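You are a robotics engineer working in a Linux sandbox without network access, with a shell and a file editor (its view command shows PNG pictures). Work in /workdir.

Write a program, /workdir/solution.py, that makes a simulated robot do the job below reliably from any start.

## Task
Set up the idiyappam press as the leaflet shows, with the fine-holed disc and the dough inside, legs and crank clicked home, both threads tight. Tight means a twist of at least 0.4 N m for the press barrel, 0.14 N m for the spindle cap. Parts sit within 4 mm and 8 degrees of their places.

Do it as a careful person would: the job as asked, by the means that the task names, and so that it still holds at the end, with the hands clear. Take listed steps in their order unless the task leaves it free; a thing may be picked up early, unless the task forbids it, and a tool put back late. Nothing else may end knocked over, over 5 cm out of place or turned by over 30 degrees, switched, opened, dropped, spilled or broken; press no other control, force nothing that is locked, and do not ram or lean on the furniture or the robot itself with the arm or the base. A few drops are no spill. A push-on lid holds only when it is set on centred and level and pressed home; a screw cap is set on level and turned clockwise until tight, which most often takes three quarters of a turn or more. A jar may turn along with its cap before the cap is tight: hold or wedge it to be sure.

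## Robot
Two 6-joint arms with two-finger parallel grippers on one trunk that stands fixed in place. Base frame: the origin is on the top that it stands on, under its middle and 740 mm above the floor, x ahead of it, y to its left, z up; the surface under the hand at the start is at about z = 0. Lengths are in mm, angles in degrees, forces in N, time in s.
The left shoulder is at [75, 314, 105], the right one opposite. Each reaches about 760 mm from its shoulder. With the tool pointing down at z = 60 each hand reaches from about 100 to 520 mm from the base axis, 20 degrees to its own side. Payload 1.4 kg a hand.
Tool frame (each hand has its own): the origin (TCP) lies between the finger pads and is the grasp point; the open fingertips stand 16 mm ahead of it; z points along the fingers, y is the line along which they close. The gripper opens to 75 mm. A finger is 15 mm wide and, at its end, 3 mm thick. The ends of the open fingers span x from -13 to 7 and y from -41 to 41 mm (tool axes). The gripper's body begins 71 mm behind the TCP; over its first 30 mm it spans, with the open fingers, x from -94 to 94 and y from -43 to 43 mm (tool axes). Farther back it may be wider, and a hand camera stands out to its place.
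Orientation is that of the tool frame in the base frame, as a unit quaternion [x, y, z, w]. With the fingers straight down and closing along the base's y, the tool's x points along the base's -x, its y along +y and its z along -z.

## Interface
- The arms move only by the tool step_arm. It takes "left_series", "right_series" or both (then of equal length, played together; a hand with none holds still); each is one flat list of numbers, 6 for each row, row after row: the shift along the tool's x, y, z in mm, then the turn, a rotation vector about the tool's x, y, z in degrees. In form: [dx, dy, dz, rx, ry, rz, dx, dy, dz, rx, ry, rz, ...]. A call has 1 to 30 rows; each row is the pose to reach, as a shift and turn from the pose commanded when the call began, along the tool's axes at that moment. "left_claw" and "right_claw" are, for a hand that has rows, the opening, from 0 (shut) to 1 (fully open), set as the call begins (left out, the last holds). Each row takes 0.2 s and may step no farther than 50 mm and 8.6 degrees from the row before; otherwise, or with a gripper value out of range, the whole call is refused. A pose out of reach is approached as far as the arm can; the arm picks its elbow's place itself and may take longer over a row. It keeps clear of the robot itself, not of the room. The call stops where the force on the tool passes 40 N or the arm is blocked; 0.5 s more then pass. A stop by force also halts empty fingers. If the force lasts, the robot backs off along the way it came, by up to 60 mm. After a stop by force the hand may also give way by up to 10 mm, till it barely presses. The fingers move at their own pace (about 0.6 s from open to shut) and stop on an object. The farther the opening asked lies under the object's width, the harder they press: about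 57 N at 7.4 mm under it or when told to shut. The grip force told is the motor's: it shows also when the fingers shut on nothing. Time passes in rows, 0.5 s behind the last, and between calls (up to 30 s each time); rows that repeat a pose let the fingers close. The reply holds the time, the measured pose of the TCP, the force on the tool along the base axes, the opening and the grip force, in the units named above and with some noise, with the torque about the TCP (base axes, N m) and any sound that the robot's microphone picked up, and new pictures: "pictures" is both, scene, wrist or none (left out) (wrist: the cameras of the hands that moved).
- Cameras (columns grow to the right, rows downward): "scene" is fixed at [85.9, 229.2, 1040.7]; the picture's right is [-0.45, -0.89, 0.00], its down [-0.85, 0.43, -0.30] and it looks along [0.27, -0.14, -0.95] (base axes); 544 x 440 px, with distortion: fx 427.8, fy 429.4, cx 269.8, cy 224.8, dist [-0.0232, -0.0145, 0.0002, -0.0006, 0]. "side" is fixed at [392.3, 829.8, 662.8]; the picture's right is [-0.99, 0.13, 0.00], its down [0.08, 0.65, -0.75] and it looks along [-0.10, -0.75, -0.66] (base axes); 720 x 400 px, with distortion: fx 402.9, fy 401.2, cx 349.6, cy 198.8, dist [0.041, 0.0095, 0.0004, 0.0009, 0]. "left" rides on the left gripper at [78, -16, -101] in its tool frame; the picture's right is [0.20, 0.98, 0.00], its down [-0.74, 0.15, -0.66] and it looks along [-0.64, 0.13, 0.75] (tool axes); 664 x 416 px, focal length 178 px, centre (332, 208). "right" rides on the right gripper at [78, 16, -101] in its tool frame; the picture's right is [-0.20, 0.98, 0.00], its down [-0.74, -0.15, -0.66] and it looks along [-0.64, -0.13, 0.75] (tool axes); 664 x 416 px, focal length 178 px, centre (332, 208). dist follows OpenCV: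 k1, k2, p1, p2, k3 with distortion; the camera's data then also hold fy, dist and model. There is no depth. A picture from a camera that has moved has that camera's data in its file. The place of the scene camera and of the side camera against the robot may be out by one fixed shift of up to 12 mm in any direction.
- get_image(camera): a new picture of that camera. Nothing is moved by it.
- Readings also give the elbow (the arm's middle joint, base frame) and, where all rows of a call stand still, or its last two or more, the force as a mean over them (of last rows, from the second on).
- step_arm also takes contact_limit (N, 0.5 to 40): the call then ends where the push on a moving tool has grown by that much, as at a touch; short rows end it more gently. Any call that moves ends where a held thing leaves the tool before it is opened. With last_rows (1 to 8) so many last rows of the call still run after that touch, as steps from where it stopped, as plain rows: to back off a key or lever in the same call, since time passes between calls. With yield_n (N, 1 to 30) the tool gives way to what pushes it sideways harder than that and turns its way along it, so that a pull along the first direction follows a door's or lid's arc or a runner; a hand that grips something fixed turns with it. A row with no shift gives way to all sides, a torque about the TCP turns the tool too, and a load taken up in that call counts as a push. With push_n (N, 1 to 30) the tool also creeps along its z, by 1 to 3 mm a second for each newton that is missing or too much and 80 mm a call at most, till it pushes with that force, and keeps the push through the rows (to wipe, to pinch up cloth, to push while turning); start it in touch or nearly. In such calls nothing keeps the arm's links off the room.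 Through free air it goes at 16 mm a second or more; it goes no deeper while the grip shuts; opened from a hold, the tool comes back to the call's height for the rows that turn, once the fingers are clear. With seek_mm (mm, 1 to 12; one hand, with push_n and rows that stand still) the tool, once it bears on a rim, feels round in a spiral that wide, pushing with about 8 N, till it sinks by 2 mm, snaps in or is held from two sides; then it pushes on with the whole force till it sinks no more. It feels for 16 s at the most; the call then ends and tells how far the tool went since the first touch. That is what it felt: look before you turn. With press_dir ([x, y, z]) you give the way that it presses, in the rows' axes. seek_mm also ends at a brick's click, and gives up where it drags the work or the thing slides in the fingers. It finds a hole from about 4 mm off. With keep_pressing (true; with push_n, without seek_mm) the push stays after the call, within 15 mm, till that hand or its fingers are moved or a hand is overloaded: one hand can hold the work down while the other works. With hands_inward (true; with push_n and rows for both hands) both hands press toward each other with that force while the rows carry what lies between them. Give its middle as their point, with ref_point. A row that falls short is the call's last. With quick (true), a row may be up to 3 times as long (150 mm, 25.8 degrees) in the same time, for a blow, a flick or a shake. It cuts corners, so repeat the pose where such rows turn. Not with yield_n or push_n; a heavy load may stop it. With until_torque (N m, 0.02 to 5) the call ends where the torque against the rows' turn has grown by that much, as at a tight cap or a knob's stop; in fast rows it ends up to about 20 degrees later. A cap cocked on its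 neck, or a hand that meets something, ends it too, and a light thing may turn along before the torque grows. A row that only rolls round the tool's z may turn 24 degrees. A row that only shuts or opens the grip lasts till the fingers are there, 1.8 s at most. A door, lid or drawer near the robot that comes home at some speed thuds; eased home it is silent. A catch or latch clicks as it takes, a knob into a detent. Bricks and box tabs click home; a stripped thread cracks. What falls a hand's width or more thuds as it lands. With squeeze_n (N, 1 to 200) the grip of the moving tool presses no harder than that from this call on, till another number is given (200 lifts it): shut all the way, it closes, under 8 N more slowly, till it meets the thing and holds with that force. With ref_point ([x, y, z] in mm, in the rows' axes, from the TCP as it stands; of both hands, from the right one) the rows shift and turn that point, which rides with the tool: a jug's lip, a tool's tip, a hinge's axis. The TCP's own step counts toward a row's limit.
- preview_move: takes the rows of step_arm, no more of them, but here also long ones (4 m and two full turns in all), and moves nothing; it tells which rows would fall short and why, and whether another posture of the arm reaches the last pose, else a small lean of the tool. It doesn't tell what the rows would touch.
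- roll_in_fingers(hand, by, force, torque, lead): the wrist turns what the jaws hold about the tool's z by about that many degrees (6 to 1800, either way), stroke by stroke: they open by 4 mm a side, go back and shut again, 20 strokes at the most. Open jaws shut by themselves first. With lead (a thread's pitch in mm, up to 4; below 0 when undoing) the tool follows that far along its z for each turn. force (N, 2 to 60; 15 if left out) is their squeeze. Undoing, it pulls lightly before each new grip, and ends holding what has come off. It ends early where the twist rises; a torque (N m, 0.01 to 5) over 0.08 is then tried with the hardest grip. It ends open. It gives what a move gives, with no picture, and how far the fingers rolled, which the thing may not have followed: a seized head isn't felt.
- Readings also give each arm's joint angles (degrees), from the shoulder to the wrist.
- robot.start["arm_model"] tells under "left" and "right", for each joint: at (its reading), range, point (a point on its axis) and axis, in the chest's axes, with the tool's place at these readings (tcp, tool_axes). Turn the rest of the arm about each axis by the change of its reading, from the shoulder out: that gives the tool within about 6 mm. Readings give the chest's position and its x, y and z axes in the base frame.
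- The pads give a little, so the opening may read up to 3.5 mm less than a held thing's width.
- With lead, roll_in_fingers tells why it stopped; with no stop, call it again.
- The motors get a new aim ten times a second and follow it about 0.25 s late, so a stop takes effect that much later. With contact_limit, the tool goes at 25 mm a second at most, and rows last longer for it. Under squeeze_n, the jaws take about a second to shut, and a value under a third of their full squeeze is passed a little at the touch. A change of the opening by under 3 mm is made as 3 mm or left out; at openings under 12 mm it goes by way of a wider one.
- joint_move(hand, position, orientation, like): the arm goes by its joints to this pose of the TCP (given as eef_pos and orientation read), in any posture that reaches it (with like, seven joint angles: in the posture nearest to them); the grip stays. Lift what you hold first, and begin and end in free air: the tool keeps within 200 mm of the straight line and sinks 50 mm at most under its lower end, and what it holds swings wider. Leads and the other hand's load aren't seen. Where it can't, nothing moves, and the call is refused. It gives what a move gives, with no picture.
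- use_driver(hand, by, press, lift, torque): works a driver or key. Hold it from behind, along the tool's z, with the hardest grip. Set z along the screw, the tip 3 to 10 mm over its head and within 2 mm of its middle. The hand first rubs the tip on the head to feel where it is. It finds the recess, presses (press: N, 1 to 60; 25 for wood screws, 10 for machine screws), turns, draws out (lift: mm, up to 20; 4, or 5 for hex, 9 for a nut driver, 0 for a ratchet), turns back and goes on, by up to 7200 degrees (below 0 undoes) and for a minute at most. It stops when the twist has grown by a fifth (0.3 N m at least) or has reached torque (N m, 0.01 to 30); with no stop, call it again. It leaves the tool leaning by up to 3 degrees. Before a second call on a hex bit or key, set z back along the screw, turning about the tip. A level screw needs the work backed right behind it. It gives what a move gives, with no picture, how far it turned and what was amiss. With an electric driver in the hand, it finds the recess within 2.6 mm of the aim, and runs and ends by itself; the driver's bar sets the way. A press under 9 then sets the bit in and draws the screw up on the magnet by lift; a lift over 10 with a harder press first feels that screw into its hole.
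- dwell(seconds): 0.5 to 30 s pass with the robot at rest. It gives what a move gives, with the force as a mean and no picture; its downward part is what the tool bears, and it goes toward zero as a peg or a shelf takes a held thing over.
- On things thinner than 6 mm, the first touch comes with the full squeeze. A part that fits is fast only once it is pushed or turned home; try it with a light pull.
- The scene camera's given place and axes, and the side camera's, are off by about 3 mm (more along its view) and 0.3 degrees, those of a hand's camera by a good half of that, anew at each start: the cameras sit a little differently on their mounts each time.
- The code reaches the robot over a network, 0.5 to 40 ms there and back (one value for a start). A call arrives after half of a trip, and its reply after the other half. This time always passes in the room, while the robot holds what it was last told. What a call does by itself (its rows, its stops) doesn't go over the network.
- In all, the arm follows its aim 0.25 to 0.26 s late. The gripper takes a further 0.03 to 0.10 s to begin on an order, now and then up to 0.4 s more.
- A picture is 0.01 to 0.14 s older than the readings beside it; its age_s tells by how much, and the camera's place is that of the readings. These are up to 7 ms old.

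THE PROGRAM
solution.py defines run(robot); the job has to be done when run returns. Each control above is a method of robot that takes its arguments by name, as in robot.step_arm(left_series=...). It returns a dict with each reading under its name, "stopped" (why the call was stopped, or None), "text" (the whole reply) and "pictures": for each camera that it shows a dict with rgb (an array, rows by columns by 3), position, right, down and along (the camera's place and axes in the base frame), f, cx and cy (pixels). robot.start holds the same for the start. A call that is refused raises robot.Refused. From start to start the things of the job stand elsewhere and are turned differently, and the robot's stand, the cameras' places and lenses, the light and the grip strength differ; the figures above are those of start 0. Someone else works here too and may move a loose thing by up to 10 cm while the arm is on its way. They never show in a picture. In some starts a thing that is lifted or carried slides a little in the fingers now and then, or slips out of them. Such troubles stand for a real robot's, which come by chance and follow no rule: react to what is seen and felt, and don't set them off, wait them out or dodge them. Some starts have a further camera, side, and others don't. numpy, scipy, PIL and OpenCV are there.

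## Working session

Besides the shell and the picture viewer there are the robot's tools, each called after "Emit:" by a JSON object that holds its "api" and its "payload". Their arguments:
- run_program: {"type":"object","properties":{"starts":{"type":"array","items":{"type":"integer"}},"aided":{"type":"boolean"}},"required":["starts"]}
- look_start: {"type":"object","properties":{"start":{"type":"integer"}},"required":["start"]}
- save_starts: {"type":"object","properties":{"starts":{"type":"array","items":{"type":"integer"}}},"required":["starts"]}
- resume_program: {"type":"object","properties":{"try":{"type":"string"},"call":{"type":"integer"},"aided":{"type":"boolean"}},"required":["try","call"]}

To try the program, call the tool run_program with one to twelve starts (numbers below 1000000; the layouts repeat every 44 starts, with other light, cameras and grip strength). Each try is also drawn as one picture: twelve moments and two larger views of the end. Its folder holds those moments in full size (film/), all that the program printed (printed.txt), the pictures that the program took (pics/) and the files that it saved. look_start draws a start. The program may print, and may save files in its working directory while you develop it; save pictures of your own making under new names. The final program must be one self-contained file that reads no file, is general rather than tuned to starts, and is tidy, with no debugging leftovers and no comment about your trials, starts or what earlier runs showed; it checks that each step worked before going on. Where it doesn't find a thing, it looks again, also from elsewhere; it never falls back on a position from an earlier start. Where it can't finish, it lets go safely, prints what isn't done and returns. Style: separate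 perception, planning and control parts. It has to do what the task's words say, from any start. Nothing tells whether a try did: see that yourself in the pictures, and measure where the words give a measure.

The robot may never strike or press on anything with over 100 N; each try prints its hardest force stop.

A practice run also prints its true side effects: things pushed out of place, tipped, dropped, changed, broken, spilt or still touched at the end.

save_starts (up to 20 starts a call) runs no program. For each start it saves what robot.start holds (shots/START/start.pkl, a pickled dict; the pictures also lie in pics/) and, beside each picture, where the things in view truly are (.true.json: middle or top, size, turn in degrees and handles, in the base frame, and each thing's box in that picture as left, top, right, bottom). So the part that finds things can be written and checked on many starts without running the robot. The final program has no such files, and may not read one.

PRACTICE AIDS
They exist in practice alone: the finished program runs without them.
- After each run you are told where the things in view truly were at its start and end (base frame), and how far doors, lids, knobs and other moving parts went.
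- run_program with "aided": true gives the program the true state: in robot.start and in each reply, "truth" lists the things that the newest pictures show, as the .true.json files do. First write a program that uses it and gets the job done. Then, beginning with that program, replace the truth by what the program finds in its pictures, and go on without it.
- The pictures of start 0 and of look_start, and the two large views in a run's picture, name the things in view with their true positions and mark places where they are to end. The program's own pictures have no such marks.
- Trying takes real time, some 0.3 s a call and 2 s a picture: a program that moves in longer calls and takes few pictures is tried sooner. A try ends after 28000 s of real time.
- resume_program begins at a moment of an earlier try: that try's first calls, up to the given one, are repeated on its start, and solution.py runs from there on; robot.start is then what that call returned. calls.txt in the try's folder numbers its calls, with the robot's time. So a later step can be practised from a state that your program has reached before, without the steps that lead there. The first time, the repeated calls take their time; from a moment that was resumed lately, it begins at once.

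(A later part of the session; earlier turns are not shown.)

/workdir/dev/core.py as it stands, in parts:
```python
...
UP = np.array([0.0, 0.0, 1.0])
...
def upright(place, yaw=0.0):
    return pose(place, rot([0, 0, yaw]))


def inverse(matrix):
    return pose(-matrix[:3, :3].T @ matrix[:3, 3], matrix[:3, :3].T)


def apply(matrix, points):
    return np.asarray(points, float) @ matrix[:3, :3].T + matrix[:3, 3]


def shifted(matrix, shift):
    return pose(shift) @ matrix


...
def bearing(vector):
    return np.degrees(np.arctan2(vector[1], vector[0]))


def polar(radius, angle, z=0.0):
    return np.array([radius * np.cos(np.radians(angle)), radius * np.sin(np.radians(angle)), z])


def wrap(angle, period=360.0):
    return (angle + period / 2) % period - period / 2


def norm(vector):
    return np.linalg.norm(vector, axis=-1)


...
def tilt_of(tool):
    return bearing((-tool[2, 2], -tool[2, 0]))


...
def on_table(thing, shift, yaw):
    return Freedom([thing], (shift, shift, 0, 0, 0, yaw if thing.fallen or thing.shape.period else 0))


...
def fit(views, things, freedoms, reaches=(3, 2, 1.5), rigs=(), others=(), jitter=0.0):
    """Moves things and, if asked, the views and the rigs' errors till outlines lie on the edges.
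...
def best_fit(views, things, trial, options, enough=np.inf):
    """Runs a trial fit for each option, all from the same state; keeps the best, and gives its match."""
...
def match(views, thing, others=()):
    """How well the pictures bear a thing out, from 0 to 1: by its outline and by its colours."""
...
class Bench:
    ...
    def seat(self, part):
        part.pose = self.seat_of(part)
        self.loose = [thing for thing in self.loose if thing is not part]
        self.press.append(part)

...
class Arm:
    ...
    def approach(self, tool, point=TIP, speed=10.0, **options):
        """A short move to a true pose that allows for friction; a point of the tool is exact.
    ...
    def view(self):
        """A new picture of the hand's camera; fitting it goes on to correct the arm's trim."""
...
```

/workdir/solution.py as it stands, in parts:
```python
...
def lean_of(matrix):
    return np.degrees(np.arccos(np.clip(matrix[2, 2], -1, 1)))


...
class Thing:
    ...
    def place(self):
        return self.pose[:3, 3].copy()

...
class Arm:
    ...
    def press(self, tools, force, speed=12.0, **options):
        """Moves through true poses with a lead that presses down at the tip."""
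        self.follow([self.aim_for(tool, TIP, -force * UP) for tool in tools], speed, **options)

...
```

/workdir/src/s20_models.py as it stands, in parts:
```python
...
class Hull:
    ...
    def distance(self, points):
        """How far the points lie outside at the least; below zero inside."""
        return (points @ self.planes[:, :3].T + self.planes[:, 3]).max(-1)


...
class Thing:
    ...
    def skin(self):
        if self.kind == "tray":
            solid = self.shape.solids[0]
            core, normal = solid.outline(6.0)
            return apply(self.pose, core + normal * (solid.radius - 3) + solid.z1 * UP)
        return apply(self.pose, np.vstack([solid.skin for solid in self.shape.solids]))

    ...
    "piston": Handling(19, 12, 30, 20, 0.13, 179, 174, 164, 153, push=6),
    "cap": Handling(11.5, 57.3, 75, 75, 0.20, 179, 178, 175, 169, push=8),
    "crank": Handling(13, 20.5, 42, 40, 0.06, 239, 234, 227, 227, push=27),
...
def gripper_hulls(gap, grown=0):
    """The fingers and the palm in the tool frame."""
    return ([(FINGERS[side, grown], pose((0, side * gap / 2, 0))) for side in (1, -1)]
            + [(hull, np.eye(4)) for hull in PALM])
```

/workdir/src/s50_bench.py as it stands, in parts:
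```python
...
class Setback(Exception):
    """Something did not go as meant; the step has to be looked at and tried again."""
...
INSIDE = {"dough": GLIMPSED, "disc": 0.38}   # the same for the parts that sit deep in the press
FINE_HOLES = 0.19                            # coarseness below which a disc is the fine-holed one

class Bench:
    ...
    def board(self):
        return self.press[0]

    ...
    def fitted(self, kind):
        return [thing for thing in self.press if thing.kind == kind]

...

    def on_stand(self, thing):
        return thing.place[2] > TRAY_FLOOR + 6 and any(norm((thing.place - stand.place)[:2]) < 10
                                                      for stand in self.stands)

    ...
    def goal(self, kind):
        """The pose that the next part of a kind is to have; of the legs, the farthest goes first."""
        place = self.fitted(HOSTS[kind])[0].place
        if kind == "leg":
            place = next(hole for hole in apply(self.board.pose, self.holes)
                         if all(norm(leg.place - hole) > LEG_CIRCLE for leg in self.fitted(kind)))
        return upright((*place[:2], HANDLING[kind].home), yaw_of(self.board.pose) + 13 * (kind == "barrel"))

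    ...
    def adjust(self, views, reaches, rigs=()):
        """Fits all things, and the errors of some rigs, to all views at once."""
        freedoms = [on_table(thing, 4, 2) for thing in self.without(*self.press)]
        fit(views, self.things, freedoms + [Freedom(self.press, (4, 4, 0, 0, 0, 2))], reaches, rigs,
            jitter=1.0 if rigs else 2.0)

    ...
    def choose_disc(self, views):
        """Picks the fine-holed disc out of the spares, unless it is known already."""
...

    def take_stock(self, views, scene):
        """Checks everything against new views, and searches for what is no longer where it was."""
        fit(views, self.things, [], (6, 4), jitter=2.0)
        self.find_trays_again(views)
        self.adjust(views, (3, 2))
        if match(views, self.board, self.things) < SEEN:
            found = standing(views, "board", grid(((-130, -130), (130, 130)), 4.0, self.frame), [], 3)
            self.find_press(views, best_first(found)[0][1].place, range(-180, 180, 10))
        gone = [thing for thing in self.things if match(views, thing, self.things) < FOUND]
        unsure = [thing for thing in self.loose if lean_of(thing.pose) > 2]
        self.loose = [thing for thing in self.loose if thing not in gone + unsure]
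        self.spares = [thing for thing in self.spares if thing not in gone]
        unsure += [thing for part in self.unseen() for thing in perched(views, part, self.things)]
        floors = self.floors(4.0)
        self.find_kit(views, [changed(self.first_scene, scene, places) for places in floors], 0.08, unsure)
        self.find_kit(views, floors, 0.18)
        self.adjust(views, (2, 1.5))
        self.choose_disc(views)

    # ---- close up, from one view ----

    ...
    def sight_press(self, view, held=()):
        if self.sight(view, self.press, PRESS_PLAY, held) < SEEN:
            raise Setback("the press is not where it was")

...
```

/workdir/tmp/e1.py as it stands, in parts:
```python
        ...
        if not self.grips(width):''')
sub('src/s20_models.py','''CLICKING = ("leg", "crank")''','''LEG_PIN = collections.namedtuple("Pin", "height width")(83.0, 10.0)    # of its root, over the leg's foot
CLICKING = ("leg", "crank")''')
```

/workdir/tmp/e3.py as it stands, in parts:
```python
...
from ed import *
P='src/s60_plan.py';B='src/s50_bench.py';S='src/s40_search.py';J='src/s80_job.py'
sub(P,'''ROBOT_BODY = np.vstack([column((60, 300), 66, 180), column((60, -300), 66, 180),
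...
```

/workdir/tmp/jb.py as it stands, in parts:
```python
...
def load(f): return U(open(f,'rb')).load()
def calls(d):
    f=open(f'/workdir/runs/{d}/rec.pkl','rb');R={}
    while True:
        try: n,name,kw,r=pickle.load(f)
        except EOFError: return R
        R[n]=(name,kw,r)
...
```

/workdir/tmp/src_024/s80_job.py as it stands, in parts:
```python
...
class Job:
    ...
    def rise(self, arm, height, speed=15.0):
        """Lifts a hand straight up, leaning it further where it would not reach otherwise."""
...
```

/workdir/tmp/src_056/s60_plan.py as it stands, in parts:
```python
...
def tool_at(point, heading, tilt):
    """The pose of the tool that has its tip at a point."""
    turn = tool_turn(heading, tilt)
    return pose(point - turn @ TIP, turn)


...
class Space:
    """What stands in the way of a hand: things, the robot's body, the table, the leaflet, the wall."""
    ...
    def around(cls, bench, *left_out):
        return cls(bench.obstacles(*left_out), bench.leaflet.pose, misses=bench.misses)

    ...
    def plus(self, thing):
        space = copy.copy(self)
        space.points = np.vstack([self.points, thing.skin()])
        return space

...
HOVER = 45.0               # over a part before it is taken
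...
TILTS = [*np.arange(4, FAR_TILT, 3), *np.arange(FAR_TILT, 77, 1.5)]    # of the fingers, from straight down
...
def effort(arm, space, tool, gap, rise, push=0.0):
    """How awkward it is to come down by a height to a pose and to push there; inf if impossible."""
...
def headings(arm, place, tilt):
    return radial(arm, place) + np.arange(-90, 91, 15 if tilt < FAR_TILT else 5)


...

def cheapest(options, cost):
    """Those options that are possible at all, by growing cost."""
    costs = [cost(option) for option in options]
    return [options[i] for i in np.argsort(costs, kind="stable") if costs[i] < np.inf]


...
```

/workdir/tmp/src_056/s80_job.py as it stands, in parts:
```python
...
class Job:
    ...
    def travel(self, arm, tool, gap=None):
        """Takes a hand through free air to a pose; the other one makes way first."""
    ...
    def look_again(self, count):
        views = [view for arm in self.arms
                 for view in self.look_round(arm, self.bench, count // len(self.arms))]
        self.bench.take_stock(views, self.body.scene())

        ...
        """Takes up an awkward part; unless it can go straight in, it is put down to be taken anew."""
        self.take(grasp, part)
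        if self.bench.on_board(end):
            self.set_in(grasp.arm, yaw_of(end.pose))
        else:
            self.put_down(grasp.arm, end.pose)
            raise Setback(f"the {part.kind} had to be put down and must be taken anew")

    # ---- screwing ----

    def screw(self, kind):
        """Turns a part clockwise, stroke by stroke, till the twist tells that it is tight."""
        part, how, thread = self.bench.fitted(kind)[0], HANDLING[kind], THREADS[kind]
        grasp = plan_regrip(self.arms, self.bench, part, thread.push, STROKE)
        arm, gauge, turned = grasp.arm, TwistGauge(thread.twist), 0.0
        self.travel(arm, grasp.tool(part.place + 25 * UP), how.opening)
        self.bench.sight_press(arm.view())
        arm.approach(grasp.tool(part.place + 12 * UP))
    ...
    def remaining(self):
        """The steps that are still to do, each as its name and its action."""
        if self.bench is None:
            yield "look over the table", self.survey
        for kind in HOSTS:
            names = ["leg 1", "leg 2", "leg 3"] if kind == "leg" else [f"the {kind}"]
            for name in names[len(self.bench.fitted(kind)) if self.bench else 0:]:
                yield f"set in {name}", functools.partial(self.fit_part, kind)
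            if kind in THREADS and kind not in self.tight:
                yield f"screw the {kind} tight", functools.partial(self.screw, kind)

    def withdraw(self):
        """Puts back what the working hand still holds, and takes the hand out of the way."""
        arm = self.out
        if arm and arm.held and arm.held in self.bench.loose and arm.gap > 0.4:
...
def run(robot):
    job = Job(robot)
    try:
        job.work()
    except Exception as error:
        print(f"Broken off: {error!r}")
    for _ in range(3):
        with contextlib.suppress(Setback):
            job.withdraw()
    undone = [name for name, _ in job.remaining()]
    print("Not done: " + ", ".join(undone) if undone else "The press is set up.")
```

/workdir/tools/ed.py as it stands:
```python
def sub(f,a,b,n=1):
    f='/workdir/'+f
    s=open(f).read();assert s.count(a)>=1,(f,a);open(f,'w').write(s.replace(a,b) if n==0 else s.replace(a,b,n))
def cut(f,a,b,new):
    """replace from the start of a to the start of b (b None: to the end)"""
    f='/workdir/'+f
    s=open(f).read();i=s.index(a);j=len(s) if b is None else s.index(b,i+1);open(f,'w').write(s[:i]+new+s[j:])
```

```bash
cd /workdir; export OMP_NUM_THREADS=1; python - <<'E'
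import sys;sys.path.insert(0,'tmp')
from jb import *
R=calls('059_start803');last=None
for n,(name,kw,r) in R.items():
    T=r.get('truth') or []
    d=[t for t in T if t['name']=='noodle dish'];b=[t for t in T if t['name']=='round press board']
    if d and b:
        o=tuple(np.array(d[0]['centre'])-np.array(b[0]['centre']))
        if last is None or norm(np.array(o)-last)>1.4: print(n,np.array(o),b[0]['centre'],b[0]['yaw']);last=np.array(o)
E
grep -n "STEP\|SETBACK\|LOOK\|NEW" runs/059_start803/out.txt | cut -c1-150
```

```text
1 [  9. 380.   4.] [308.0, 152.0, 10.0] -95.0
143 [  7. 382.   4.] [308.0, 152.0, 10.0] -95.0
144 [  7. 382.  40.] [308.0, 152.0, 10.0] -95.0
145 [  2.   1. 111.] [308.0, 152.0, 10.0] -95.0
147 [  1.   1. 108.] [308.0, 152.0, 10.0] -95.0
148 [  0.  -1. 103.] [308.0, 152.0, 10.0] -95.0
150 [-2.  2. 99.] [308.0, 152.0, 10.0] -95.0
151 [-1.  1. 94.] [308.0, 152.0, 10.0] -95.0
152 [-2.  1. 88.] [308.0, 152.0, 10.0] -95.0
153 [-1.  1. 85.] [308.0, 152.0, 10.0] -95.0
154 [-1.  1. 78.] [308.0, 152.0, 10.0] -95.0
155 [-1.  1. 72.] [308.0, 152.0, 10.0] -95.0
156 [-1.  1. 66.] [308.0, 152.0, 10.0] -95.0
157 [ 0.  1. 60.] [308.0, 152.0, 10.0] -95.0
158 [ 0.  1. 55.] [308.0, 152.0, 10.0] -95.0
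159 [-2.  1. 49.] [308.0, 152.0, 10.0] -95.0
160 [-1.  1. 43.] [308.0, 152.0, 10.0] -95.0
161 [-1.  1. 37.] [308.0, 152.0, 10.0] -95.0
162 [-1.  1. 32.] [308.0, 152.0, 10.0] -95.0
163 [-1.  1. 27.] [308.0, 152.0, 10.0] -95.0
164 [-1.  1. 21.] [308.0, 152.0, 10.0] -95.0
167 [ 0.  1. 20.] [308.0, 152.0, 10.0] -95.0
299 [-1.  2. 20.] [308.0, 151.0, 10.0] -95.0
333 [ 0.  1. 20.] [307.0, 151.0, 10.0] -95.0
443 [-1.  1. 19.] [307.0, 152.0, 10.0] -96.0
516 [ 0.  1. 20.] [307.0, 152.0, 10.0] -97.0
518 [ 6.  2. 20.] [307.0, 152.0, 10.0] -97.0
755 [ 7.  2. 19.] [305.0, 151.0, 10.0] -97.0
44:  50  === STEP 0 leg clock 104.3 cpu 59.41
76:  77  === STEP 1 leg clock 166.1 cpu 61.04
108: 105  === STEP 2 leg clock 200.3 cpu 62.66
140: 134  === STEP 3 dish clock 239.3 cpu 64.56
179: 169  === STEP 4 bracket clock 280.9 cpu 67.06
206: 191  !!! SETBACK the bracket does not show in its place
208: 193  LOOK AGAIN 12
224: 221  NEW board@[314.6 160.8  -0. ] err[ 6.6  8.8 -0. ] yaw0.3 tilt 0.0/0
225: 221  NEW bracket@[319.3 159.6 101.4] err[6.8 9.2 0.4] yaw-0.1 tilt 0.1/0
226: 221  === STEP 4 bracket clock 370.2 cpu 94.43
253: 244  === STEP 5 disc clock 417.3 cpu 96.61
277: 265  === STEP 6 barrel clock 443.2 cpu 98.52
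303: 288  === STEP 7 barrel clock 472.9 cpu 100.84
452: 447  === STEP 8 dough clock 738.8 cpu 104.88
481: 472  === STEP 9 piston clock 772.6 cpu 107.7
508: 496  === STEP 10 cap clock 801.5 cpu 110.42
536: 520  !!! SETBACK the cap does not show in its place
538: 522  LOOK AGAIN 12
554: 552  NEW board@[313.8 160.8  -0. ] err[ 6.8  8.8 -0. ] yaw0.6 tilt 0.0/0
555: 552  NEW cap@[144.4 163.7  -0. ] err[ 6.4  8.7 -0. ] yaw-0.0 tilt 0.0/0
556: 552  === STEP 10 cap clock 901.9 cpu 172.05
582: 574  === STEP 11 cap clock 961.9 cpu 176.34
728: 730  === STEP 12 crank clock 1225.3 cpu 180.52
```

```bash
cd /workdir; grep -n "STEP\|SETBACK\|LOOK\|NEW\|missing\|sight_fitted" runs/059_start829/out.txt | cut -c1-170 | sed -n 8,60p
```

```text
120: 134  === STEP 1 leg clock 272.5 cpu 71.57
152: 164  sight_fitted 0.6 leg@[ 278.1 -167.     6.5] err[-3.9  3.  -0.5] yaw-0.0 tilt 1.2/0 off [-0.1  0.3 -0.5]
153: 164  === STEP 2 leg clock 321.4 cpu 73.73
203: 207  sight_fitted 0.48 leg@[264.9 -60.3   6.4] err[-3.1  2.7 -0.6] yaw-0.0 tilt 0.4/0 off [-0.1  0.  -0.6]
204: 207  === STEP 3 dish clock 371.9 cpu 76.45
247: 248  sight_fitted 0.82 dish@[ 302.7 -109.8   20. ] err[-3.3  2.2  0. ] yaw-0.0 tilt 0.0/0 off [0.3 0.5 0. ]
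248: 248  === STEP 4 bracket clock 423.5 cpu 79.1
275: 272  sight_fitted 0.24 bracket@[ 301.6 -110.6   89.9] err[ -1.    0.3 -11.1] yaw1.1 tilt 1.4/0 off [-0.9  0.2 -0.1]
276: 272  !!! SETBACK the bracket does not show in its place
278: 274  LOOK AGAIN 12
293: 302  stock cpu 105.45 missing {}
294: 302  NEW board@[ 302.4 -110.3   -0. ] err[-3.6  1.7 -0. ] yaw0.3 tilt 0.0/0
295: 302  NEW bracket@[ 299.5 -108.7  101.3] err[-3.2  2.2  0.3] yaw0.4 tilt 0.2/0
296: 302  === STEP 4 bracket clock 529.1 cpu 105.45
322: 325  sight_fitted 0.39 bracket@[ 301.3 -110.5   90.8] err[-4.3  2.4  0.8] yaw0.3 tilt 0.5/0 off [-0.8 -0.1  0.8]
323: 325  !!! SETBACK the bracket does not show in its place
325: 327  LOOK AGAIN 14
342: 360  stock cpu 149.18 missing {'bracket': 1}
343: 360  NEW board@[ 302.5 -110.1   -0. ] err[-3.5  1.9 -0. ] yaw0.3 tilt 0.0/0
344: 360  === STEP 4 bracket clock 648.6 cpu 149.18
347: 362  sight_fitted 0.42 bracket@[ 300.9 -110.3   91.3] err[-4.7  2.5  1.3] yaw0.4 tilt 0.6/0 off [-1.2 -0.4  1.3]
349: 362  sight_fitted 0.43 bracket@[ 300.9 -110.3   91.5] err[-4.7  2.6  1.5] yaw0.4 tilt 0.6/0 off [-1.1 -0.2  1.5]
350: 362  === STEP 5 disc clock 683.3 cpu 150.3
373: 382  sight_fitted 0.34 disc@[ 302.7 -110.2   93.9] err[-3.3  2.8 -1.1] yaw-0.0 tilt 1.0/0 off [ 1.7 -0.  -1.1]
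374: 382  !!! SETBACK the disc does not show in its place
376: 384  LOOK AGAIN 12
391: 412  stock cpu 174.38 missing {'disc': 1}
392: 412  NEW board@[ 302.9 -110.3   -0. ] err[-3.1  1.7 -0. ] yaw0.3 tilt 0.0/0
393: 412  === STEP 5 disc clock 777.2 cpu 174.38
396: 414  sight_fitted 0.32 disc@[ 302.1 -111.3   95. ] err[-3.9  1.7 -0. ] yaw0.0 tilt 1.4/0 off [ 0.7 -0.7 -0. ]
397: 414  !!! SETBACK the disc is not to be found
399: 416  LOOK AGAIN 14
416: 449  stock cpu 199.99 missing {'disc': 1}
417: 449  NEW board@[ 302.8 -110.2   -0. ] err[-3.2  1.8 -0. ] yaw0.3 tilt 0.0/0
418: 449  === STEP 5 disc clock 872.7 cpu 199.99
421: 451  sight_fitted 0.33 disc@[ 302.  -110.9   95.8] err[-4.   2.1  0.8] yaw0.0 tilt 0.9/0 off [ 0.7 -0.5  0.8]
422: 451  !!! SETBACK the disc is not to be found
424: 453  LOOK AGAIN 16
443: 490  stock cpu 225.41 missing {'disc': 1}
444: 490  NEW board@[ 302.8 -110.2   -0. ] err[-3.2  1.8 -0. ] yaw0.3 tilt 0.0/0
445: 490  === STEP 5 disc clock 976.1 cpu 225.41
448: 492  sight_fitted 0.41 disc@[ 302.6 -110.6   95.6] err[-3.4  2.4  0.6] yaw-0.0 tilt 0.3/0 off [ 1.4 -0.3  0.6]
450: 492  sight_fitted 0.41 disc@[ 302.7 -110.6   95.6] err[-3.3  2.4  0.6] yaw-0.0 tilt 0.3/0 off [ 1.4 -0.3  0.6]
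451: 492  === STEP 6 barrel clock 1001.4 cpu 226.57
476: 514  sight_fitted 0.56 barrel@[ 302.6 -110.2  105.3] err[-3.2  2.2  0.3] yaw2.0 tilt 0.7/0 off [1.1 0.3 0.3]
477: 514  === STEP 7 barrel clock 1029.5 cpu 229.37
628: 675  === STEP 8 dough clock 1299.5 cpu 233.48
656: 700  sight_fitted 0.3 dough@[ 303.3 -113.1   99. ] err[-2.7  0.9 -0. ] yaw-0.0 tilt 0.3/0 off [-0.4 -0.6 -0. ]
657: 700  === STEP 9 piston clock 1335.7 cpu 236.71
683: 723  sight_fitted 0.41 piston@[ 304.  -111.1  153. ] err[-3.   2.9  0. ] yaw-0.0 tilt 0.6/0 off [1.  0.7 0. ]
684: 723  === STEP 10 cap clock 1366.0 cpu 240.3
710: 745  sight_fitted 0.27 cap@[ 303.8 -112.   175.9] err[  0.8 -21.   18.9] yaw-0.0 tilt 0.9/24 off [0.1 0.4 0.9]
711: 745  !!! SETBACK the cap does not show in its place
```

```bash
cd /workdir; export OMP_NUM_THREADS=1; grep -n '"dish": Shape' -A3 src/s20_models.py; grep -n "^HOVER\|^LEG_CIRCLE" src/*.py; python - <<'E'
import sys;sys.path.insert(0,'tools')
from ed import *
sub('src/s20_models.py','0.20, 179, 178, 175, 169, push=8','0.20, 179, 176.5, 175, 169, push=8')
f='src/s50_bench.py'
sub(f,'''FINE_HOLES = 0.19 ''','''DISH_PLAY = 3.7                              # how far the dish may seem to be from the board's middle
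FINE_HOLES = 0.19 ''')
sub(f,'''    def on_stand(self, thing):''','''    def dish_offset(self):
        """How far the dish that was set in sits from the board's middle."""
        return sum((dish.place - self.board.place for dish in self.fitted("dish")), np.zeros(3))[:2]

    def on_stand(self, thing):''')
sub(f,'''    def take_stock(self, views, scene):''','''    def find_dish_again(self, views, dish):
        """Refits the dish on the board, where a falling part may have knocked it aside."""
        def trial(shift):
            dish.pose = shifted(dish.pose, shift)
            fit(views, [dish], [on_table(dish, 4, 0)], (3, 2, 1.5), others=self.things)
            return match(views, dish, self.things)

        best_fit(views, [dish], trial, [np.zeros(3)] + [polar(6, angle) for angle in range(0, 360, 60)])

    def take_stock(self, views, scene):''')
sub(f,'''        self.adjust(views, (2, 1.5))
        self.choose_disc(views)''','''        self.adjust(views, (2, 1.5))
        for dish in self.fitted("dish"):
            self.find_dish_again(views, dish)
        self.choose_disc(views)''')
f='src/s60_plan.py'
sub(f,'def cheapest(options, cost):','''def plan_nudge(arms, bench, dish):
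    """An arm, and the poses from which and to which its shut fingers push the dish back to the middle."""
    offset, space = bench.dish_offset(), Space.around(bench, dish)
    with_dish, centred = space.plus(dish), dish.skin() - (*offset, 0)
    least, best = np.inf, None
    for aside, tilt, arm in itertools.product((0, 15, -15, 30, -30, 45, -45), TILTS[:16:2], arms):
        way = polar(1, bearing(offset) + aside)
        point = bench.goal("dish")[:3, 3] + 62 * way + 15 * UP
        for heading in headings(arm, point, tilt) if tilt + 2 * abs(aside) < least else ():
            end = tool_at(point, heading, tilt)
            for _ in range(2):
                end = shifted(end, -way * min(hull.distance(apply(inverse(end @ frame), centred)).min()
                                              for hull, frame in gripper_hulls(0)[:2]))
            start = shifted(end, (norm(offset) + 6) * way)
            cost = tilt + 2 * abs(aside) + effort(arm, space, end, 0, 0)
            if cost < least and (cost := cost + effort(arm, with_dish, start, 0, HOVER)) < least:
                least, best = cost, (arm, start, end)
    if best is None:
        raise Setback("no arm can get at the dish")
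    return best


def cheapest(options, cost):''')
f='src/s80_job.py'
sub(f,'''    # ---- screwing ----
''','''    def centre_dish(self):
        """Pushes a dish that was knocked aside back with a fingertip, and looks where it has got to."""
        dish = self.bench.fitted("dish")[0]
        arm, start, _ = plan_nudge(self.arms, self.bench, dish)
        self.travel(arm, shifted(start, HOVER * UP), 0)
        self.bench.sight_press(arm.view())
        arm, start, end = plan_nudge([arm], self.bench, dish)
        self.travel(arm, shifted(start, HOVER * UP))
        for height in np.linspace(HOVER, 0, 5)[1:]:
            arm.approach(shifted(start, height * UP))
        for share in (0.3, 0.6, 0.8, 1.0, 0.0):
            arm.approach(shifted(start, share * (end - start)[:3, 3]))
        arm.rise(HOVER)
        self.look_again(12)
        if norm(self.bench.dish_offset()) > DISH_PLAY:
            raise Setback("the dish still sits off its place")

    # ---- screwing ----
''')
sub(f,'''functools.partial(self.screw, kind)

''','''functools.partial(self.screw, kind)
        if self.bench and norm(self.bench.dish_offset()) > DISH_PLAY:
            yield "centre the dish", self.centre_dish

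''')
E
python tools/build.py; cat > tmp/dishchk.py <<'E'
import sys;sys.path.insert(0,'tmp')
from jb import *
for f in sorted(glob.glob('runs/059*/stock*')+glob.glob('runs/056*/stock*')+glob.glob('runs/058_start803/stock49*')):
    b,V,T,S=load(f)
    if not b.fitted('dish'): continue
    fit(V,b.things,[],(6,4),jitter=2.0);b.adjust(V,(3,2));b.adjust(V,(2,1.5));old=b.dish_offset()
    d=b.fitted('dish')[0];b.find_dish_again(V,d)
    g=lambda n:[np.array(t['centre'][:2]) for t in T if t['name']==n]
    tr=g('noodle dish')[0]-g('round press board')[0] if g('noodle dish') and g('round press board') else None
    print(f[5:],len(b.press),'was',old.round(1),'now',b.dish_offset().round(1),'true',tr,round(match(V,d,b.things),2))
E
time timeout 200 python tmp/dishchk.py
```

```text
179:    "dish": Shape([Prism(49.3, 0, 18.8, "pale", foot_radius=44.5, edges="top crease", bore=48.5)],
180-                  [(0, 0, 18.9, 47.5)]),
181-    "bracket": Shape([Prism(12, 0, 4.5, "yellow", LEG_SPOTS, edges="top crease"),
182-                      Prism(29, 4.5, 21, "yellow", edges="top crease sides", bore=26)],
src/s20_models.py:5:LEG_CIRCLE = 62.0
src/s60_plan.py:193:HOVER = 45.0               # over a part before it is taken
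056_start806/stock634.pkl 9 was [-0.2  2.2] now [-0.3  2.2] true [0. 3.] 0.54
056_start812/stock237.pkl 6 was [-0.3  0.5] now [-0.2  0.6] true [-1.  0.] 0.58
056_start812/stock479.pkl 8 was [-0.3  0.5] now [-0.3  0.6] true [0. 0.] 0.56
056_start812/stock539.pkl 8 was [-0.3  0.5] now [-0.3  0.6] true [0. 0.] 0.57
056_start812/stock597.pkl 9 was [-0.3  0.5] now [-0.2  0.6] true [0. 0.] 0.57
056_start817/stock304.pkl 7 was [0.7 0.3] now [0.8 0.4] true [0. 0.] 0.51
056_start817/stock364.pkl 7 was [0.7 0.3] now [0.8 0.3] true [0. 0.] 0.51
056_start817/stock429.pkl 7 was [0.7 0.3] now [0.8 0.3] true [0. 0.] 0.53
056_start824/stock258.pkl 5 was [1.5 1.2] now [1.5 1.4] true [1. 1.] 0.7
056_start824/stock529.pkl 8 was [1.5 1.1] now [1.6 1.4] true [1. 1.] 0.58
056_start824/stock591.pkl 8 was [1.5 1.1] now [1.6 1.3] true [1. 1.] 0.57
056_start824/stock659.pkl 8 was [1.5 1.1] now [1.6 1.3] true [1. 1.] 0.57
056_start829/stock217.pkl 5 was [-0.2 -0.1] now [0.  0.1] true [0. 0.] 0.65
056_start829/stock485.pkl 8 was [-0.2 -0.1] now [-0.  -0.2] true [0. 0.] 0.56
056_start829/stock546.pkl 8 was [-0.2 -0.1] now [-0.2 -0.1] true [0. 0.] 0.57
056_start829/stock612.pkl 8 was [-0.2 -0.1] now [-0.1 -0.1] true [0. 0.] 0.58
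056_start833/stock525.pkl 10 was [ 2.1 -0.2] now [ 2.1 -0.4] true [1. 0.] 0.68
056_start833/stock745.pkl 11 was [ 2.1 -0.2] now [ 2.1 -0.4] true [ 2. -1.] 0.66
056_start838/stock279.pkl 6 was [0.7 1.6] now [0.8 1.7] true [0. 1.] 0.56
058_start803/stock497.pkl 10 was [0.1 0.1] now [0.2 0.2] true [0. 1.] 0.53
059_start803/stock221.pkl 5 was [0.1 1.1] now [0.1 1.1] true [0. 1.] 0.45
059_start803/stock552.pkl 10 was [0.1 1.1] now [6.1 2. ] true [6. 2.] 0.51
059_start812/stock224.pkl 5 was [-1.4  1.4] now [-1.3  1.5] true [-2.  2.] 0.44
059_start812/stock548.pkl 10 was [-1.4  1.4] now [-1.3  1.4] true [-1.  1.] 0.54
059_start812/stock586.pkl 10 was [-1.4  1.4] now [-1.3  1.5] true [-1.  1.] 0.56
059_start812/stock628.pkl 10 was [-1.4  1.4] now [-1.3  1.5] true [-1.  1.] 0.57
059_start829/stock302.pkl 5 was [0.3 0.5] now [0.3 0.7] true [0. 0.] 0.41
059_start829/stock360.pkl 5 was [0.3 0.5] now [0.4 0.6] true [0. 0.] 0.34
059_start829/stock412.pkl 6 was [0.3 0.5] now [0.3 0.6] true [0. 0.] 0.58
059_start829/stock449.pkl 6 was [0.3 0.5] now [0.2 0.5] true [0. 0.] 0.58
059_start829/stock490.pkl 6 was [0.3 0.5] now [0.2 0.6] true [0. 0.] 0.56
059_start829/stock777.pkl 10 was [0.3 0.5] now [0.2 0.4] true [0. 1.] 0.53
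real	2m25.429s
user	2m21.084s
sys	0m1.342s
```

```bash
cd /workdir; export OMP_NUM_THREADS=1; time timeout 240 python - <<'E'
import sys;sys.path.insert(0,'tmp')
from jb import *
for f in ['runs/059_start803/step12.pkl','runs/059_start829/step12.pkl','runs/056_start806/step12.pkl','runs/056_start814/step12.pkl']:
    n,j,_=load(f);b=j.bench;d=b.fitted('dish')[0];b.seat([t for t in b.loose if t.kind=='crank'][0]);out=[]
    for a in range(15,375,45):
        d.pose=upright((*(b.board.place+polar(5.5,a))[:2],20),0);t0=time.time()
        try:
            arm,s,e=plan_nudge(j.arms,b,d);out.append(f'{a}:{arm.name[0]}t{tilt_of(s):.0f}w{wrap(bearing((s-e)[:3,3])-a):.0f}({time.time()-t0:.0f}s)')
        except Setback: out.append(f'{a}:None({time.time()-t0:.0f}s)')
    print(f.split('/')[1],*out,flush=True)
E
```

```text
059_start803 15:None(7s) 60:None(6s) 105:None(7s) 150:None(7s) 195:None(8s) 240:None(8s) 285:None(8s) 330:None(7s)
059_start829 15:None(7s) 60:None(8s) 105:None(8s) 150:None(8s) 195:None(8s) 240:None(8s) 285:None(7s) 330:None(7s)
056_start806 15:None(7s) 60:None(8s) 105:None(7s) 150:None(8s) 195:None(8s) 240:None(8s) 285:None(8s) 330:None(8s)
real	4m0.009s
user	3m59.415s
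sys	0m0.048s
```

```bash
cd /workdir; export OMP_NUM_THREADS=1; python - <<'E'
import sys;sys.path.insert(0,'tools')
from ed import *
cut('src/s60_plan.py','def plan_nudge(','def cheapest(options, cost):','')
f='src/s80_job.py'
cut(f,'    def centre_dish(self):','    # ---- screwing ----','')
sub(f,'''        if self.bench and norm(self.bench.dish_offset()) > DISH_PLAY:
            yield "centre the dish", self.centre_dish
''','')
sub(f,'''    undone = [name for name, _ in job.remaining()]
''','''    undone = [name for name, _ in job.remaining()]
    if job.bench and job.bench.dish_astray():
        undone.append("bring the dish, which was knocked aside, back to the board's middle")
''')
f='src/s50_bench.py'
cut(f,'    def dish_offset(self):','    def on_stand(self, thing):','''    def dish_astray(self):
        """Whether the dish was set in and has left its place since."""
        return any(norm((dish.place - self.board.place)[:2]) > DISH_PLAY for dish in self.fitted("dish"))

''')
sub(f,'''        """Refits the dish on the board, where a falling part may have knocked it aside."""''',
'''        """Refits the dish; one that was knocked aside is loose again, unless it is covered already."""''')
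sub(f,'''[polar(6, angle) for angle in range(0, 360, 60)])

    def take_stock''','''[polar(6, angle) for angle in range(0, 360, 60)])
        if self.dish_astray() and dish is self.press[-1]:
            self.loose.append(self.press.pop())

    def take_stock''')
E
python tools/build.py final; python -m pyflakes solution.py 2>&1 | head; awk 'length>110' solution.py; diff tmp/final_057.py solution.py; python - <<'E'
import sys;sys.path.insert(0,'tmp')
from jb import *
for f in ('runs/059_start803/stock552.pkl','runs/059_start829/stock777.pkl'):
    b,V,T,S=load(f);t0=time.time();b.take_stock(V,S);print(f,b.dish_astray(),[(t.kind,t.place.round(),round(lean_of(t.pose))) for t in b.loose],round(time.time()-t0))
E
cp solution.py tmp/final_060.py; rm -rf tmp/src_060; cp -r src tmp/src_060
```

```text
python3.13: No module named pyflakes
438c438
<     "cap": Handling(11.5, 57.3, 75, 75, 0.20, 179, 178, 175, 169, push=8),
---
>     "cap": Handling(11.5, 57.3, 75, 75, 0.20, 179, 176.5, 175, 169, push=8),
442a443
> PERCHING = ("bracket", "cap")              # parts that may come to rest on top of their seats
966a968,981
> def perched(views, seated, others):
>     """A part as it may have come to rest over its seat, too high or aslant; nothing if it is seated."""
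>     if seated.kind not in PERCHING:
>         return []
>     leans = [np.zeros(3)] + [polar(lean, angle) for lean in (12, 24) for angle in range(0, 360, 30)]
>     places = seated.place + np.mgrid[-12:13:3, -12:13:3, -3:13:3].reshape(3, -1).T
>     measure, found = functools.partial(likeness, views, seated.shape, 1), []
>     for stance in (pose(turn=rot(lean) @ seated.pose[:3, :3]) for lean in leans):
>         spot = scan(measure, [stance], places, 1)[0]
>         found.append((match(views, Thing(seated.kind, spot), others), Thing(seated.kind, spot)))
>     thing = best_first(aslant(views, guess, others, []) for _, guess in best_first(found)[:4])[0][1]
>     return [thing] * bool(lean_of(thing.pose) > 4 or norm(thing.place - seated.place) > 4)
> 
> 
1043a1059
> DISH_PLAY = 3.7                              # how far the dish may seem to be from the board's middle
1089a1106,1109
>     def dish_astray(self):
>         """Whether the dish was set in and has left its place since."""
>         return any(norm((dish.place - self.board.place)[:2]) > DISH_PLAY for dish in self.fitted("dish"))
> 
1117a1138,1141
>     def unseen(self):
>         """The missing parts as they may be sitting in the press."""
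>         return [self.seated(kind) for kind, host in HOSTS.items() if self.missing(kind) and self.fitted(host)]
> 
1119,1122c1143
<         """All that stands on the table; a missing part may be sitting in the press."""
<         unseen = [self.seated(kind) for kind, host in HOSTS.items()
<                   if self.missing(kind) and self.fitted(host)]
<         return self.without(*left_out) + self.stands + unseen
---
>         return self.without(*left_out) + self.stands + self.unseen()
1217a1239,1249
>     def find_dish_again(self, views, dish):
>         """Refits the dish; one that was knocked aside is loose again, unless it is covered already."""
>         def trial(shift):
>             dish.pose = shifted(dish.pose, shift)
>             fit(views, [dish], [on_table(dish, 4, 0)], (3, 2, 1.5), others=self.things)
>             return match(views, dish, self.things)
> 
>         best_fit(views, [dish], trial, [np.zeros(3)] + [polar(6, angle) for angle in range(0, 360, 60)])
>         if self.dish_astray() and dish is self.press[-1]:
>             self.loose.append(self.press.pop())
> 
1229a1262
>         unsure += [thing for part in self.unseen() for thing in perched(views, part, self.things)]
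1233a1267,1268
>         for dish in self.fitted("dish"):
>             self.find_dish_again(views, dish)
2370a2406,2407
>     if job.bench and job.bench.dish_astray():
>         undone.append("bring the dish, which was knocked aside, back to the board's middle")
runs/059_start803/stock552.pkl True [('crank', array([ 368., -151.,    4.]), 0), ('cap', array([144., 164.,  -0.]), 0)] 55
runs/059_start829/stock777.pkl False [('crank', array([ 319., -450.,    4.]), 0), ('cap', array([ 302., -102.,  175.]), 24)] 49
```

Emit:
{"api": "run_program", "payload": {"starts": [1001,1014,1021,1030,1037,1052]}}

```text
start 1001: the program ran to its end; ended at 1131 s after 693 calls; force stops 0; side effects: none; picture: runs/060_start1001/film.png
truly, at the start (base frame, mm): round press board middle [299.0, 176.0, 10.0], turned -97.0 degrees; noodle dish middle [320.0, 540.0, 14.0], turned -92.0 degrees; three-cornered bracket middle [320.0, 387.0, 15.0], turned -92.0 degrees; fine-holed disc middle [271.0, -91.0, 16.0], turned -87.0 degrees; rice dough roll middle [357.0, 1.0, 31.0], turned -87.0 degrees; brass piston middle [355.0, -77.0, 16.0], turned -87.0 degrees; press leg middle [459.0, 555.0, 54.0], turned -92.0 degrees; press leg middle [457.0, 500.0, 54.0], turned -92.0 degrees; press leg middle [455.0, 445.0, 54.0], turned -92.0 degrees; press barrel middle [443.0, -19.0, 44.0], turned -87.0 degrees; spindle cap middle [448.0, -133.0, 39.0], turned -87.0 degrees; press crank middle [360.0, -184.0, 23.0], turned -87.0 degrees; slotted disc middle [275.0, -171.0, 16.0], turned -87.0 degrees; dark tray middle [362.0, -107.0, 7.0], turned -87.0 degrees; dark tray middle [357.0, 453.0, 10.0], turned -92.0 degrees; star-holed disc middle [267.0, -11.0, 16.0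], turned -87.0 degrees
truly, at the end (base frame, mm): round press board middle [295.0, 176.0, 10.0], turned -101.0 degrees; noodle dish middle [296.0, 177.0, 30.0], turned -168.0 degrees; three-cornered bracket middle [310.0, 173.0, 101.0], turned -102.0 degrees; fine-holed disc middle [295.0, 175.0, 97.0], turned -57.0 degrees; rice dough roll middle [293.0, 175.0, 126.0], turned -76.0 degrees; brass piston middle [295.0, 176.0, 165.0], turned -63.0 degrees; press leg middle [254.0, 129.0, 54.0], turned -168.0 degrees; press leg middle [275.0, 234.0, 54.0], turned -141.0 degrees; press leg middle [356.0, 164.0, 54.0], turned -141.0 degrees; press barrel middle [289.0, 155.0, 139.0], turned -105.0 degrees; spindle cap middle [295.0, 176.0, 204.0], turned -82.0 degrees; press crank middle [290.0, 149.0, 246.0], turned -101.0 degrees; dark tray middle [357.0, 453.0, 10.0], turned -92.0 degrees
Setback (set in the bracket): stopped in row 7 (left hand): the held thing left the tool; the commanded pose is now the measured one
The press is set up.

start 1014: the program ran to its end; ended at 1043 s after 651 calls; force stops 0; side effects: none; picture: runs/060_start1014/film.png
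truly, at the start (base frame, mm): round press board middle [331.0, 168.0, 10.0], turned -96.0 degrees; noodle dish middle [295.0, 528.0, 14.0], turned -85.0 degrees; three-cornered bracket middle [315.0, 376.0, 15.0], turned -85.0 degrees; fine-holed disc middle [244.0, -91.0, 16.0], turned -84.0 degrees; rice dough roll middle [325.0, 6.0, 31.0], turned -84.0 degrees; brass piston middle [328.0, -73.0, 16.0], turned -84.0 degrees; press leg middle [430.0, 561.0, 54.0], turned -85.0 degrees; press leg middle [435.0, 506.0, 54.0], turned -85.0 degrees; press leg middle [441.0, 451.0, 54.0], turned -85.0 degrees; press barrel middle [412.0, -10.0, 44.0], turned -84.0 degrees; spindle cap middle [423.0, -123.0, 39.0], turned -84.0 degrees; press crank middle [338.0, -179.0, 23.0], turned -84.0 degrees; slotted disc middle [252.0, -171.0, 16.0], turned -84.0 degrees; dark tray middle [335.0, -102.0, 7.0], turned -84.0 degrees; dark tray middle [343.0, 447.0, 10.0], turned -85.0 degrees; star-holed disc middle [236.0, -11.0, 16.0], turned -84.0 degrees
truly, at the end (base frame, mm): round press board middle [330.0, 169.0, 10.0], turned -98.0 degrees; noodle dish middle [330.0, 170.0, 30.0], turned -157.0 degrees; three-cornered bracket middle [345.0, 167.0, 101.0], turned -99.0 degrees; fine-holed disc middle [330.0, 170.0, 97.0], turned -49.0 degrees; rice dough roll middle [329.0, 171.0, 126.0], turned -63.0 degrees; brass piston middle [330.0, 169.0, 165.0], turned -57.0 degrees; press leg middle [391.0, 160.0, 54.0], turned -160.0 degrees; press leg middle [306.0, 226.0, 54.0], turned -148.0 degrees; press leg middle [291.0, 120.0, 54.0], turned -147.0 degrees; press barrel middle [325.0, 148.0, 139.0], turned -103.0 degrees; spindle cap middle [330.0, 169.0, 204.0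], turned -76.0 degrees; press crank middle [326.0, 142.0, 246.0], turned -98.0 degrees; dark tray middle [343.0, 447.0, 10.0], turned -85.0 degrees; slotted disc middle [252.0, -171.0, 16.0], turned -84.0 degrees
The press is set up.

start 1021: the program ran to its end; ended at 1061 s after 651 calls; force stops 0; side effects: none; picture: runs/060_start1021/film.png
truly, at the start (base frame, mm): round press board middle [311.0, -114.0, 10.0], turned -85.0 degrees; noodle dish middle [301.0, 244.0, 14.0], turned -93.0 degrees; three-cornered bracket middle [300.0, 91.0, 15.0], turned -93.0 degrees; fine-holed disc middle [257.0, -369.0, 16.0], turned -98.0 degrees; rice dough roll middle [358.0, -294.0, 31.0], turned -98.0 degrees; brass piston middle [343.0, -370.0, 16.0], turned -98.0 degrees; press leg middle [440.0, 258.0, 54.0], turned -93.0 degrees; press leg middle [437.0, 203.0, 54.0], turned -93.0 degrees; press leg middle [435.0, 149.0, 54.0], turned -93.0 degrees; press barrel middle [439.0, -329.0, 44.0], turned -98.0 degrees; spindle cap middle [423.0, -442.0, 39.0], turned -98.0 degrees; press crank middle [328.0, -477.0, 23.0], turned -98.0 degrees; star-holed disc middle [268.0, -289.0, 16.0], turned -98.0 degrees; dark tray middle [343.0, -401.0, 7.0], turned -98.0 degrees; dark tray middle [337.0, 158.0, 10.0], turned -93.0 degrees; slotted disc middle [246.0, -448.0, 16.0], turned -98.0 degrees
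truly, at the end (base frame, mm): round press board middle [312.0, -115.0, 10.0], turned -88.0 degrees; noodle dish middle [312.0, -115.0, 30.0], turned -172.0 degrees; three-cornered bracket middle [328.0, -115.0, 101.0], turned -89.0 degrees; fine-holed disc middle [312.0, -116.0, 97.0], turned -46.0 degrees; rice dough roll middle [312.0, -115.0, 126.0], turned -63.0 degrees; brass piston middle [313.0, -116.0, 165.0], turned -63.0 degrees; press leg middle [280.0, -62.0, 54.0], turned -149.0 degrees; press leg middle [283.0, -170.0, 54.0], turned -147.0 degrees; press leg middle [374.0, -113.0, 54.0], turned -127.0 degrees; press barrel middle [312.0, -137.0, 139.0], turned -92.0 degrees; spindle cap middle [313.0, -115.0, 204.0], turned -42.0 degrees; press crank middle [313.0, -143.0, 246.0], turned -89.0 degrees; slotted disc middle [246.0, -448.0, 16.0], turned -98.0 degrees; dark tray middle [343.0, -401.0, 7.0], turned -98.0 degrees; star-holed disc middle [268.0, -289.0, 16.0], turned -98.0 degrees
The press is set up.

start 1030: the program ran to its end; ended at 1149 s after 705 calls; force stops 0; side effects: press dough broken; picture: runs/060_start1030/film.png
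truly, at the start (base frame, mm): round press board middle [354.0, 161.0, 10.0], turned -76.0 degrees; noodle dish middle [300.0, 550.0, 14.0], turned -100.0 degrees; three-cornered bracket middle [279.0, 399.0, 15.0], turned -100.0 degrees; fine-holed disc middle [268.0, -96.0, 16.0], turned -91.0 degrees; rice dough roll middle [358.0, -9.0, 31.0], turned -91.0 degrees; brass piston middle [353.0, -87.0, 16.0], turned -91.0 degrees; press leg middle [440.0, 546.0, 54.0], turned -100.0 degrees; press leg middle [430.0, 492.0, 54.0], turned -100.0 degrees; press leg middle [420.0, 437.0, 54.0], turned -100.0 degrees; press barrel middle [443.0, -34.0, 44.0], turned -91.0 degrees; spindle cap middle [442.0, -148.0, 39.0], turned -91.0 degrees; press crank middle [352.0, -194.0, 23.0], turned -91.0 degrees; slotted disc middle [267.0, -176.0, 16.0], turned -91.0 degrees; dark tray middle [357.0, -117.0, 7.0], turned -91.0 degrees; dark tray middle [325.0, 460.0, 10.0], turned -100.0 degrees; star-holed disc middle [268.0, -16.0, 16.0], turned -91.0 degrees
truly, at the end (base frame, mm): round press board middle [353.0, 160.0, 10.0], turned -79.0 degrees; noodle dish middle [352.0, 160.0, 30.0], turned -158.0 degrees; three-cornered bracket middle [347.0, 146.0, 101.0], turned 161.0 degrees; fine-holed disc middle [353.0, 160.0, 97.0], turned -58.0 degrees; rice dough roll middle [351.0, 158.0, 126.0], turned -101.0 degrees; brass piston middle [353.0, 160.0, 165.0], turned -64.0 degrees; press leg middle [312.0, 207.0, 54.0], turned -157.0 degrees; press leg middle [333.0, 102.0, 54.0], turned -151.0 degrees; press leg middle [413.0, 173.0, 54.0], turned -128.0 degrees; press barrel middle [355.0, 139.0, 139.0], turned -83.0 degrees; spindle cap middle [353.0, 160.0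, 204.0], turned -82.0 degrees; press crank middle [358.0, 134.0, 246.0], turned -79.0 degrees; dark tray middle [325.0, 460.0, 10.0], turned -100.0 degrees
Setback (set in the dough): the fingers miss the dough
The press is set up.

start 1037: the program ran to its end; ended at 1047 s after 651 calls; force stops 0; side effects: none; picture: runs/060_start1037/film.png
truly, at the start (base frame, mm): round press board middle [329.0, 159.0, 10.0], turned -102.0 degrees; noodle dish middle [314.0, 523.0, 14.0], turned -89.0 degrees; three-cornered bracket middle [322.0, 370.0, 15.0], turned -89.0 degrees; fine-holed disc middle [259.0, -90.0, 16.0], turned -93.0 degrees; rice dough roll middle [353.0, -6.0, 31.0], turned -93.0 degrees; brass piston middle [344.0, -84.0, 16.0], turned -93.0 degrees; press leg middle [452.0, 545.0, 54.0], turned -89.0 degrees; press leg middle [453.0, 490.0, 54.0], turned -89.0 degrees; press leg middle [453.0, 435.0, 54.0], turned -89.0 degrees; press barrel middle [437.0, -35.0, 44.0], turned -93.0 degrees; spindle cap middle [431.0, -148.0, 39.0], turned -93.0 degrees; press crank middle [339.0, -191.0, 23.0], turned -93.0 degrees; slotted disc middle [255.0, -170.0, 16.0], turned -93.0 degrees; dark tray middle [348.0, -114.0, 7.0], turned -93.0 degrees; dark tray middle [355.0, 439.0, 10.0], turned -89.0 degrees; star-holed disc middle [263.0, -10.0, 16.0], turned -93.0 degrees
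truly, at the end (base frame, mm): round press board middle [327.0, 160.0, 10.0], turned -106.0 degrees; noodle dish middle [326.0, 162.0, 30.0], turned -163.0 degrees; three-cornered bracket middle [341.0, 157.0, 101.0], turned -106.0 degrees; fine-holed disc middle [326.0, 161.0, 97.0], turned -62.0 degrees; rice dough roll middle [326.0, 161.0, 126.0], turned -74.0 degrees; brass piston middle [326.0, 161.0, 165.0], turned -52.0 degrees; press leg middle [387.0, 144.0, 54.0], turned -135.0 degrees; press leg middle [311.0, 220.0, 54.0], turned -123.0 degrees; press leg middle [283.0, 117.0, 54.0], turned -152.0 degrees; press barrel middle [319.0, 141.0, 139.0], turned -109.0 degrees; spindle cap middle [326.0, 161.0, 204.0], turned -85.0 degrees; press crank middle [319.0, 135.0, 246.0], turned -106.0 degrees; dark tray middle [355.0, 439.0, 10.0], turned -89.0 degrees
The press is set up.

start 1052: the program ran to its end; ended at 1123 s after 678 calls; force stops 0; side effects: none; picture: runs/060_start1052/film.png
truly, at the start (base frame, mm): round press board middle [306.0, -142.0, 10.0], turned -88.0 degrees; noodle dish middle [315.0, 265.0, 14.0], turned -117.0 degrees; three-cornered bracket middle [252.0, 126.0, 15.0], turned -117.0 degrees; fine-holed disc middle [244.0, -377.0, 16.0], turned -96.0 degrees; rice dough roll middle [343.0, -299.0, 31.0], turned -96.0 degrees; brass piston middle [329.0, -377.0, 16.0], turned -96.0 degrees; press leg middle [448.0, 221.0, 54.0], turned -117.0 degrees; press leg middle [423.0, 172.0, 54.0], turned -117.0 degrees; press leg middle [398.0, 123.0, 54.0], turned -117.0 degrees; press barrel middle [425.0, -333.0, 44.0], turned -96.0 degrees; spindle cap middle [412.0, -446.0, 39.0], turned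 -96.0 degrees; press crank middle [318.0, -483.0, 23.0], turned -96.0 degrees; dark tray middle [331.0, -407.0, 7.0], turned -96.0 degrees; star-holed disc middle [252.0, -298.0, 16.0], turned -96.0 degrees; dark tray middle [313.0, 171.0, 10.0], turned -117.0 degrees; slotted disc middle [235.0, -457.0, 16.0], turned -96.0 degrees
truly, at the end (base frame, mm): round press board middle [306.0, -143.0, 10.0], turned -90.0 degrees; noodle dish middle [306.0, -143.0, 30.0], turned -126.0 degrees; three-cornered bracket middle [298.0, -156.0, 101.0], turned 150.0 degrees; fine-holed disc middle [306.0, -142.0, 97.0], turned -45.0 degrees; rice dough roll middle [307.0, -143.0, 126.0], turned -66.0 degrees; brass piston middle [306.0, -142.0, 165.0], turned -48.0 degrees; press leg middle [275.0, -89.0, 54.0], turned -166.0 degrees; press leg middle [276.0, -197.0, 54.0], turned -166.0 degrees; press leg middle [368.0, -142.0, 54.0], turned -142.0 degrees; press barrel middle [305.0, -164.0, 139.0], turned -93.0 degrees; spindle cap middle [306.0, -143.0, 204.0], turned -42.0 degrees; press crank middle [307.0, -170.0, 246.0], turned -89.0 degrees; slotted disc middle [235.0, -457.0, 16.0], turned -96.0 degrees; dark tray middle [331.0, -407.0, 7.0], turned -96.0 degrees; star-holed disc middle [252.0, -298.0, 16.0], turned -96.0 degrees
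The press is set up.
```

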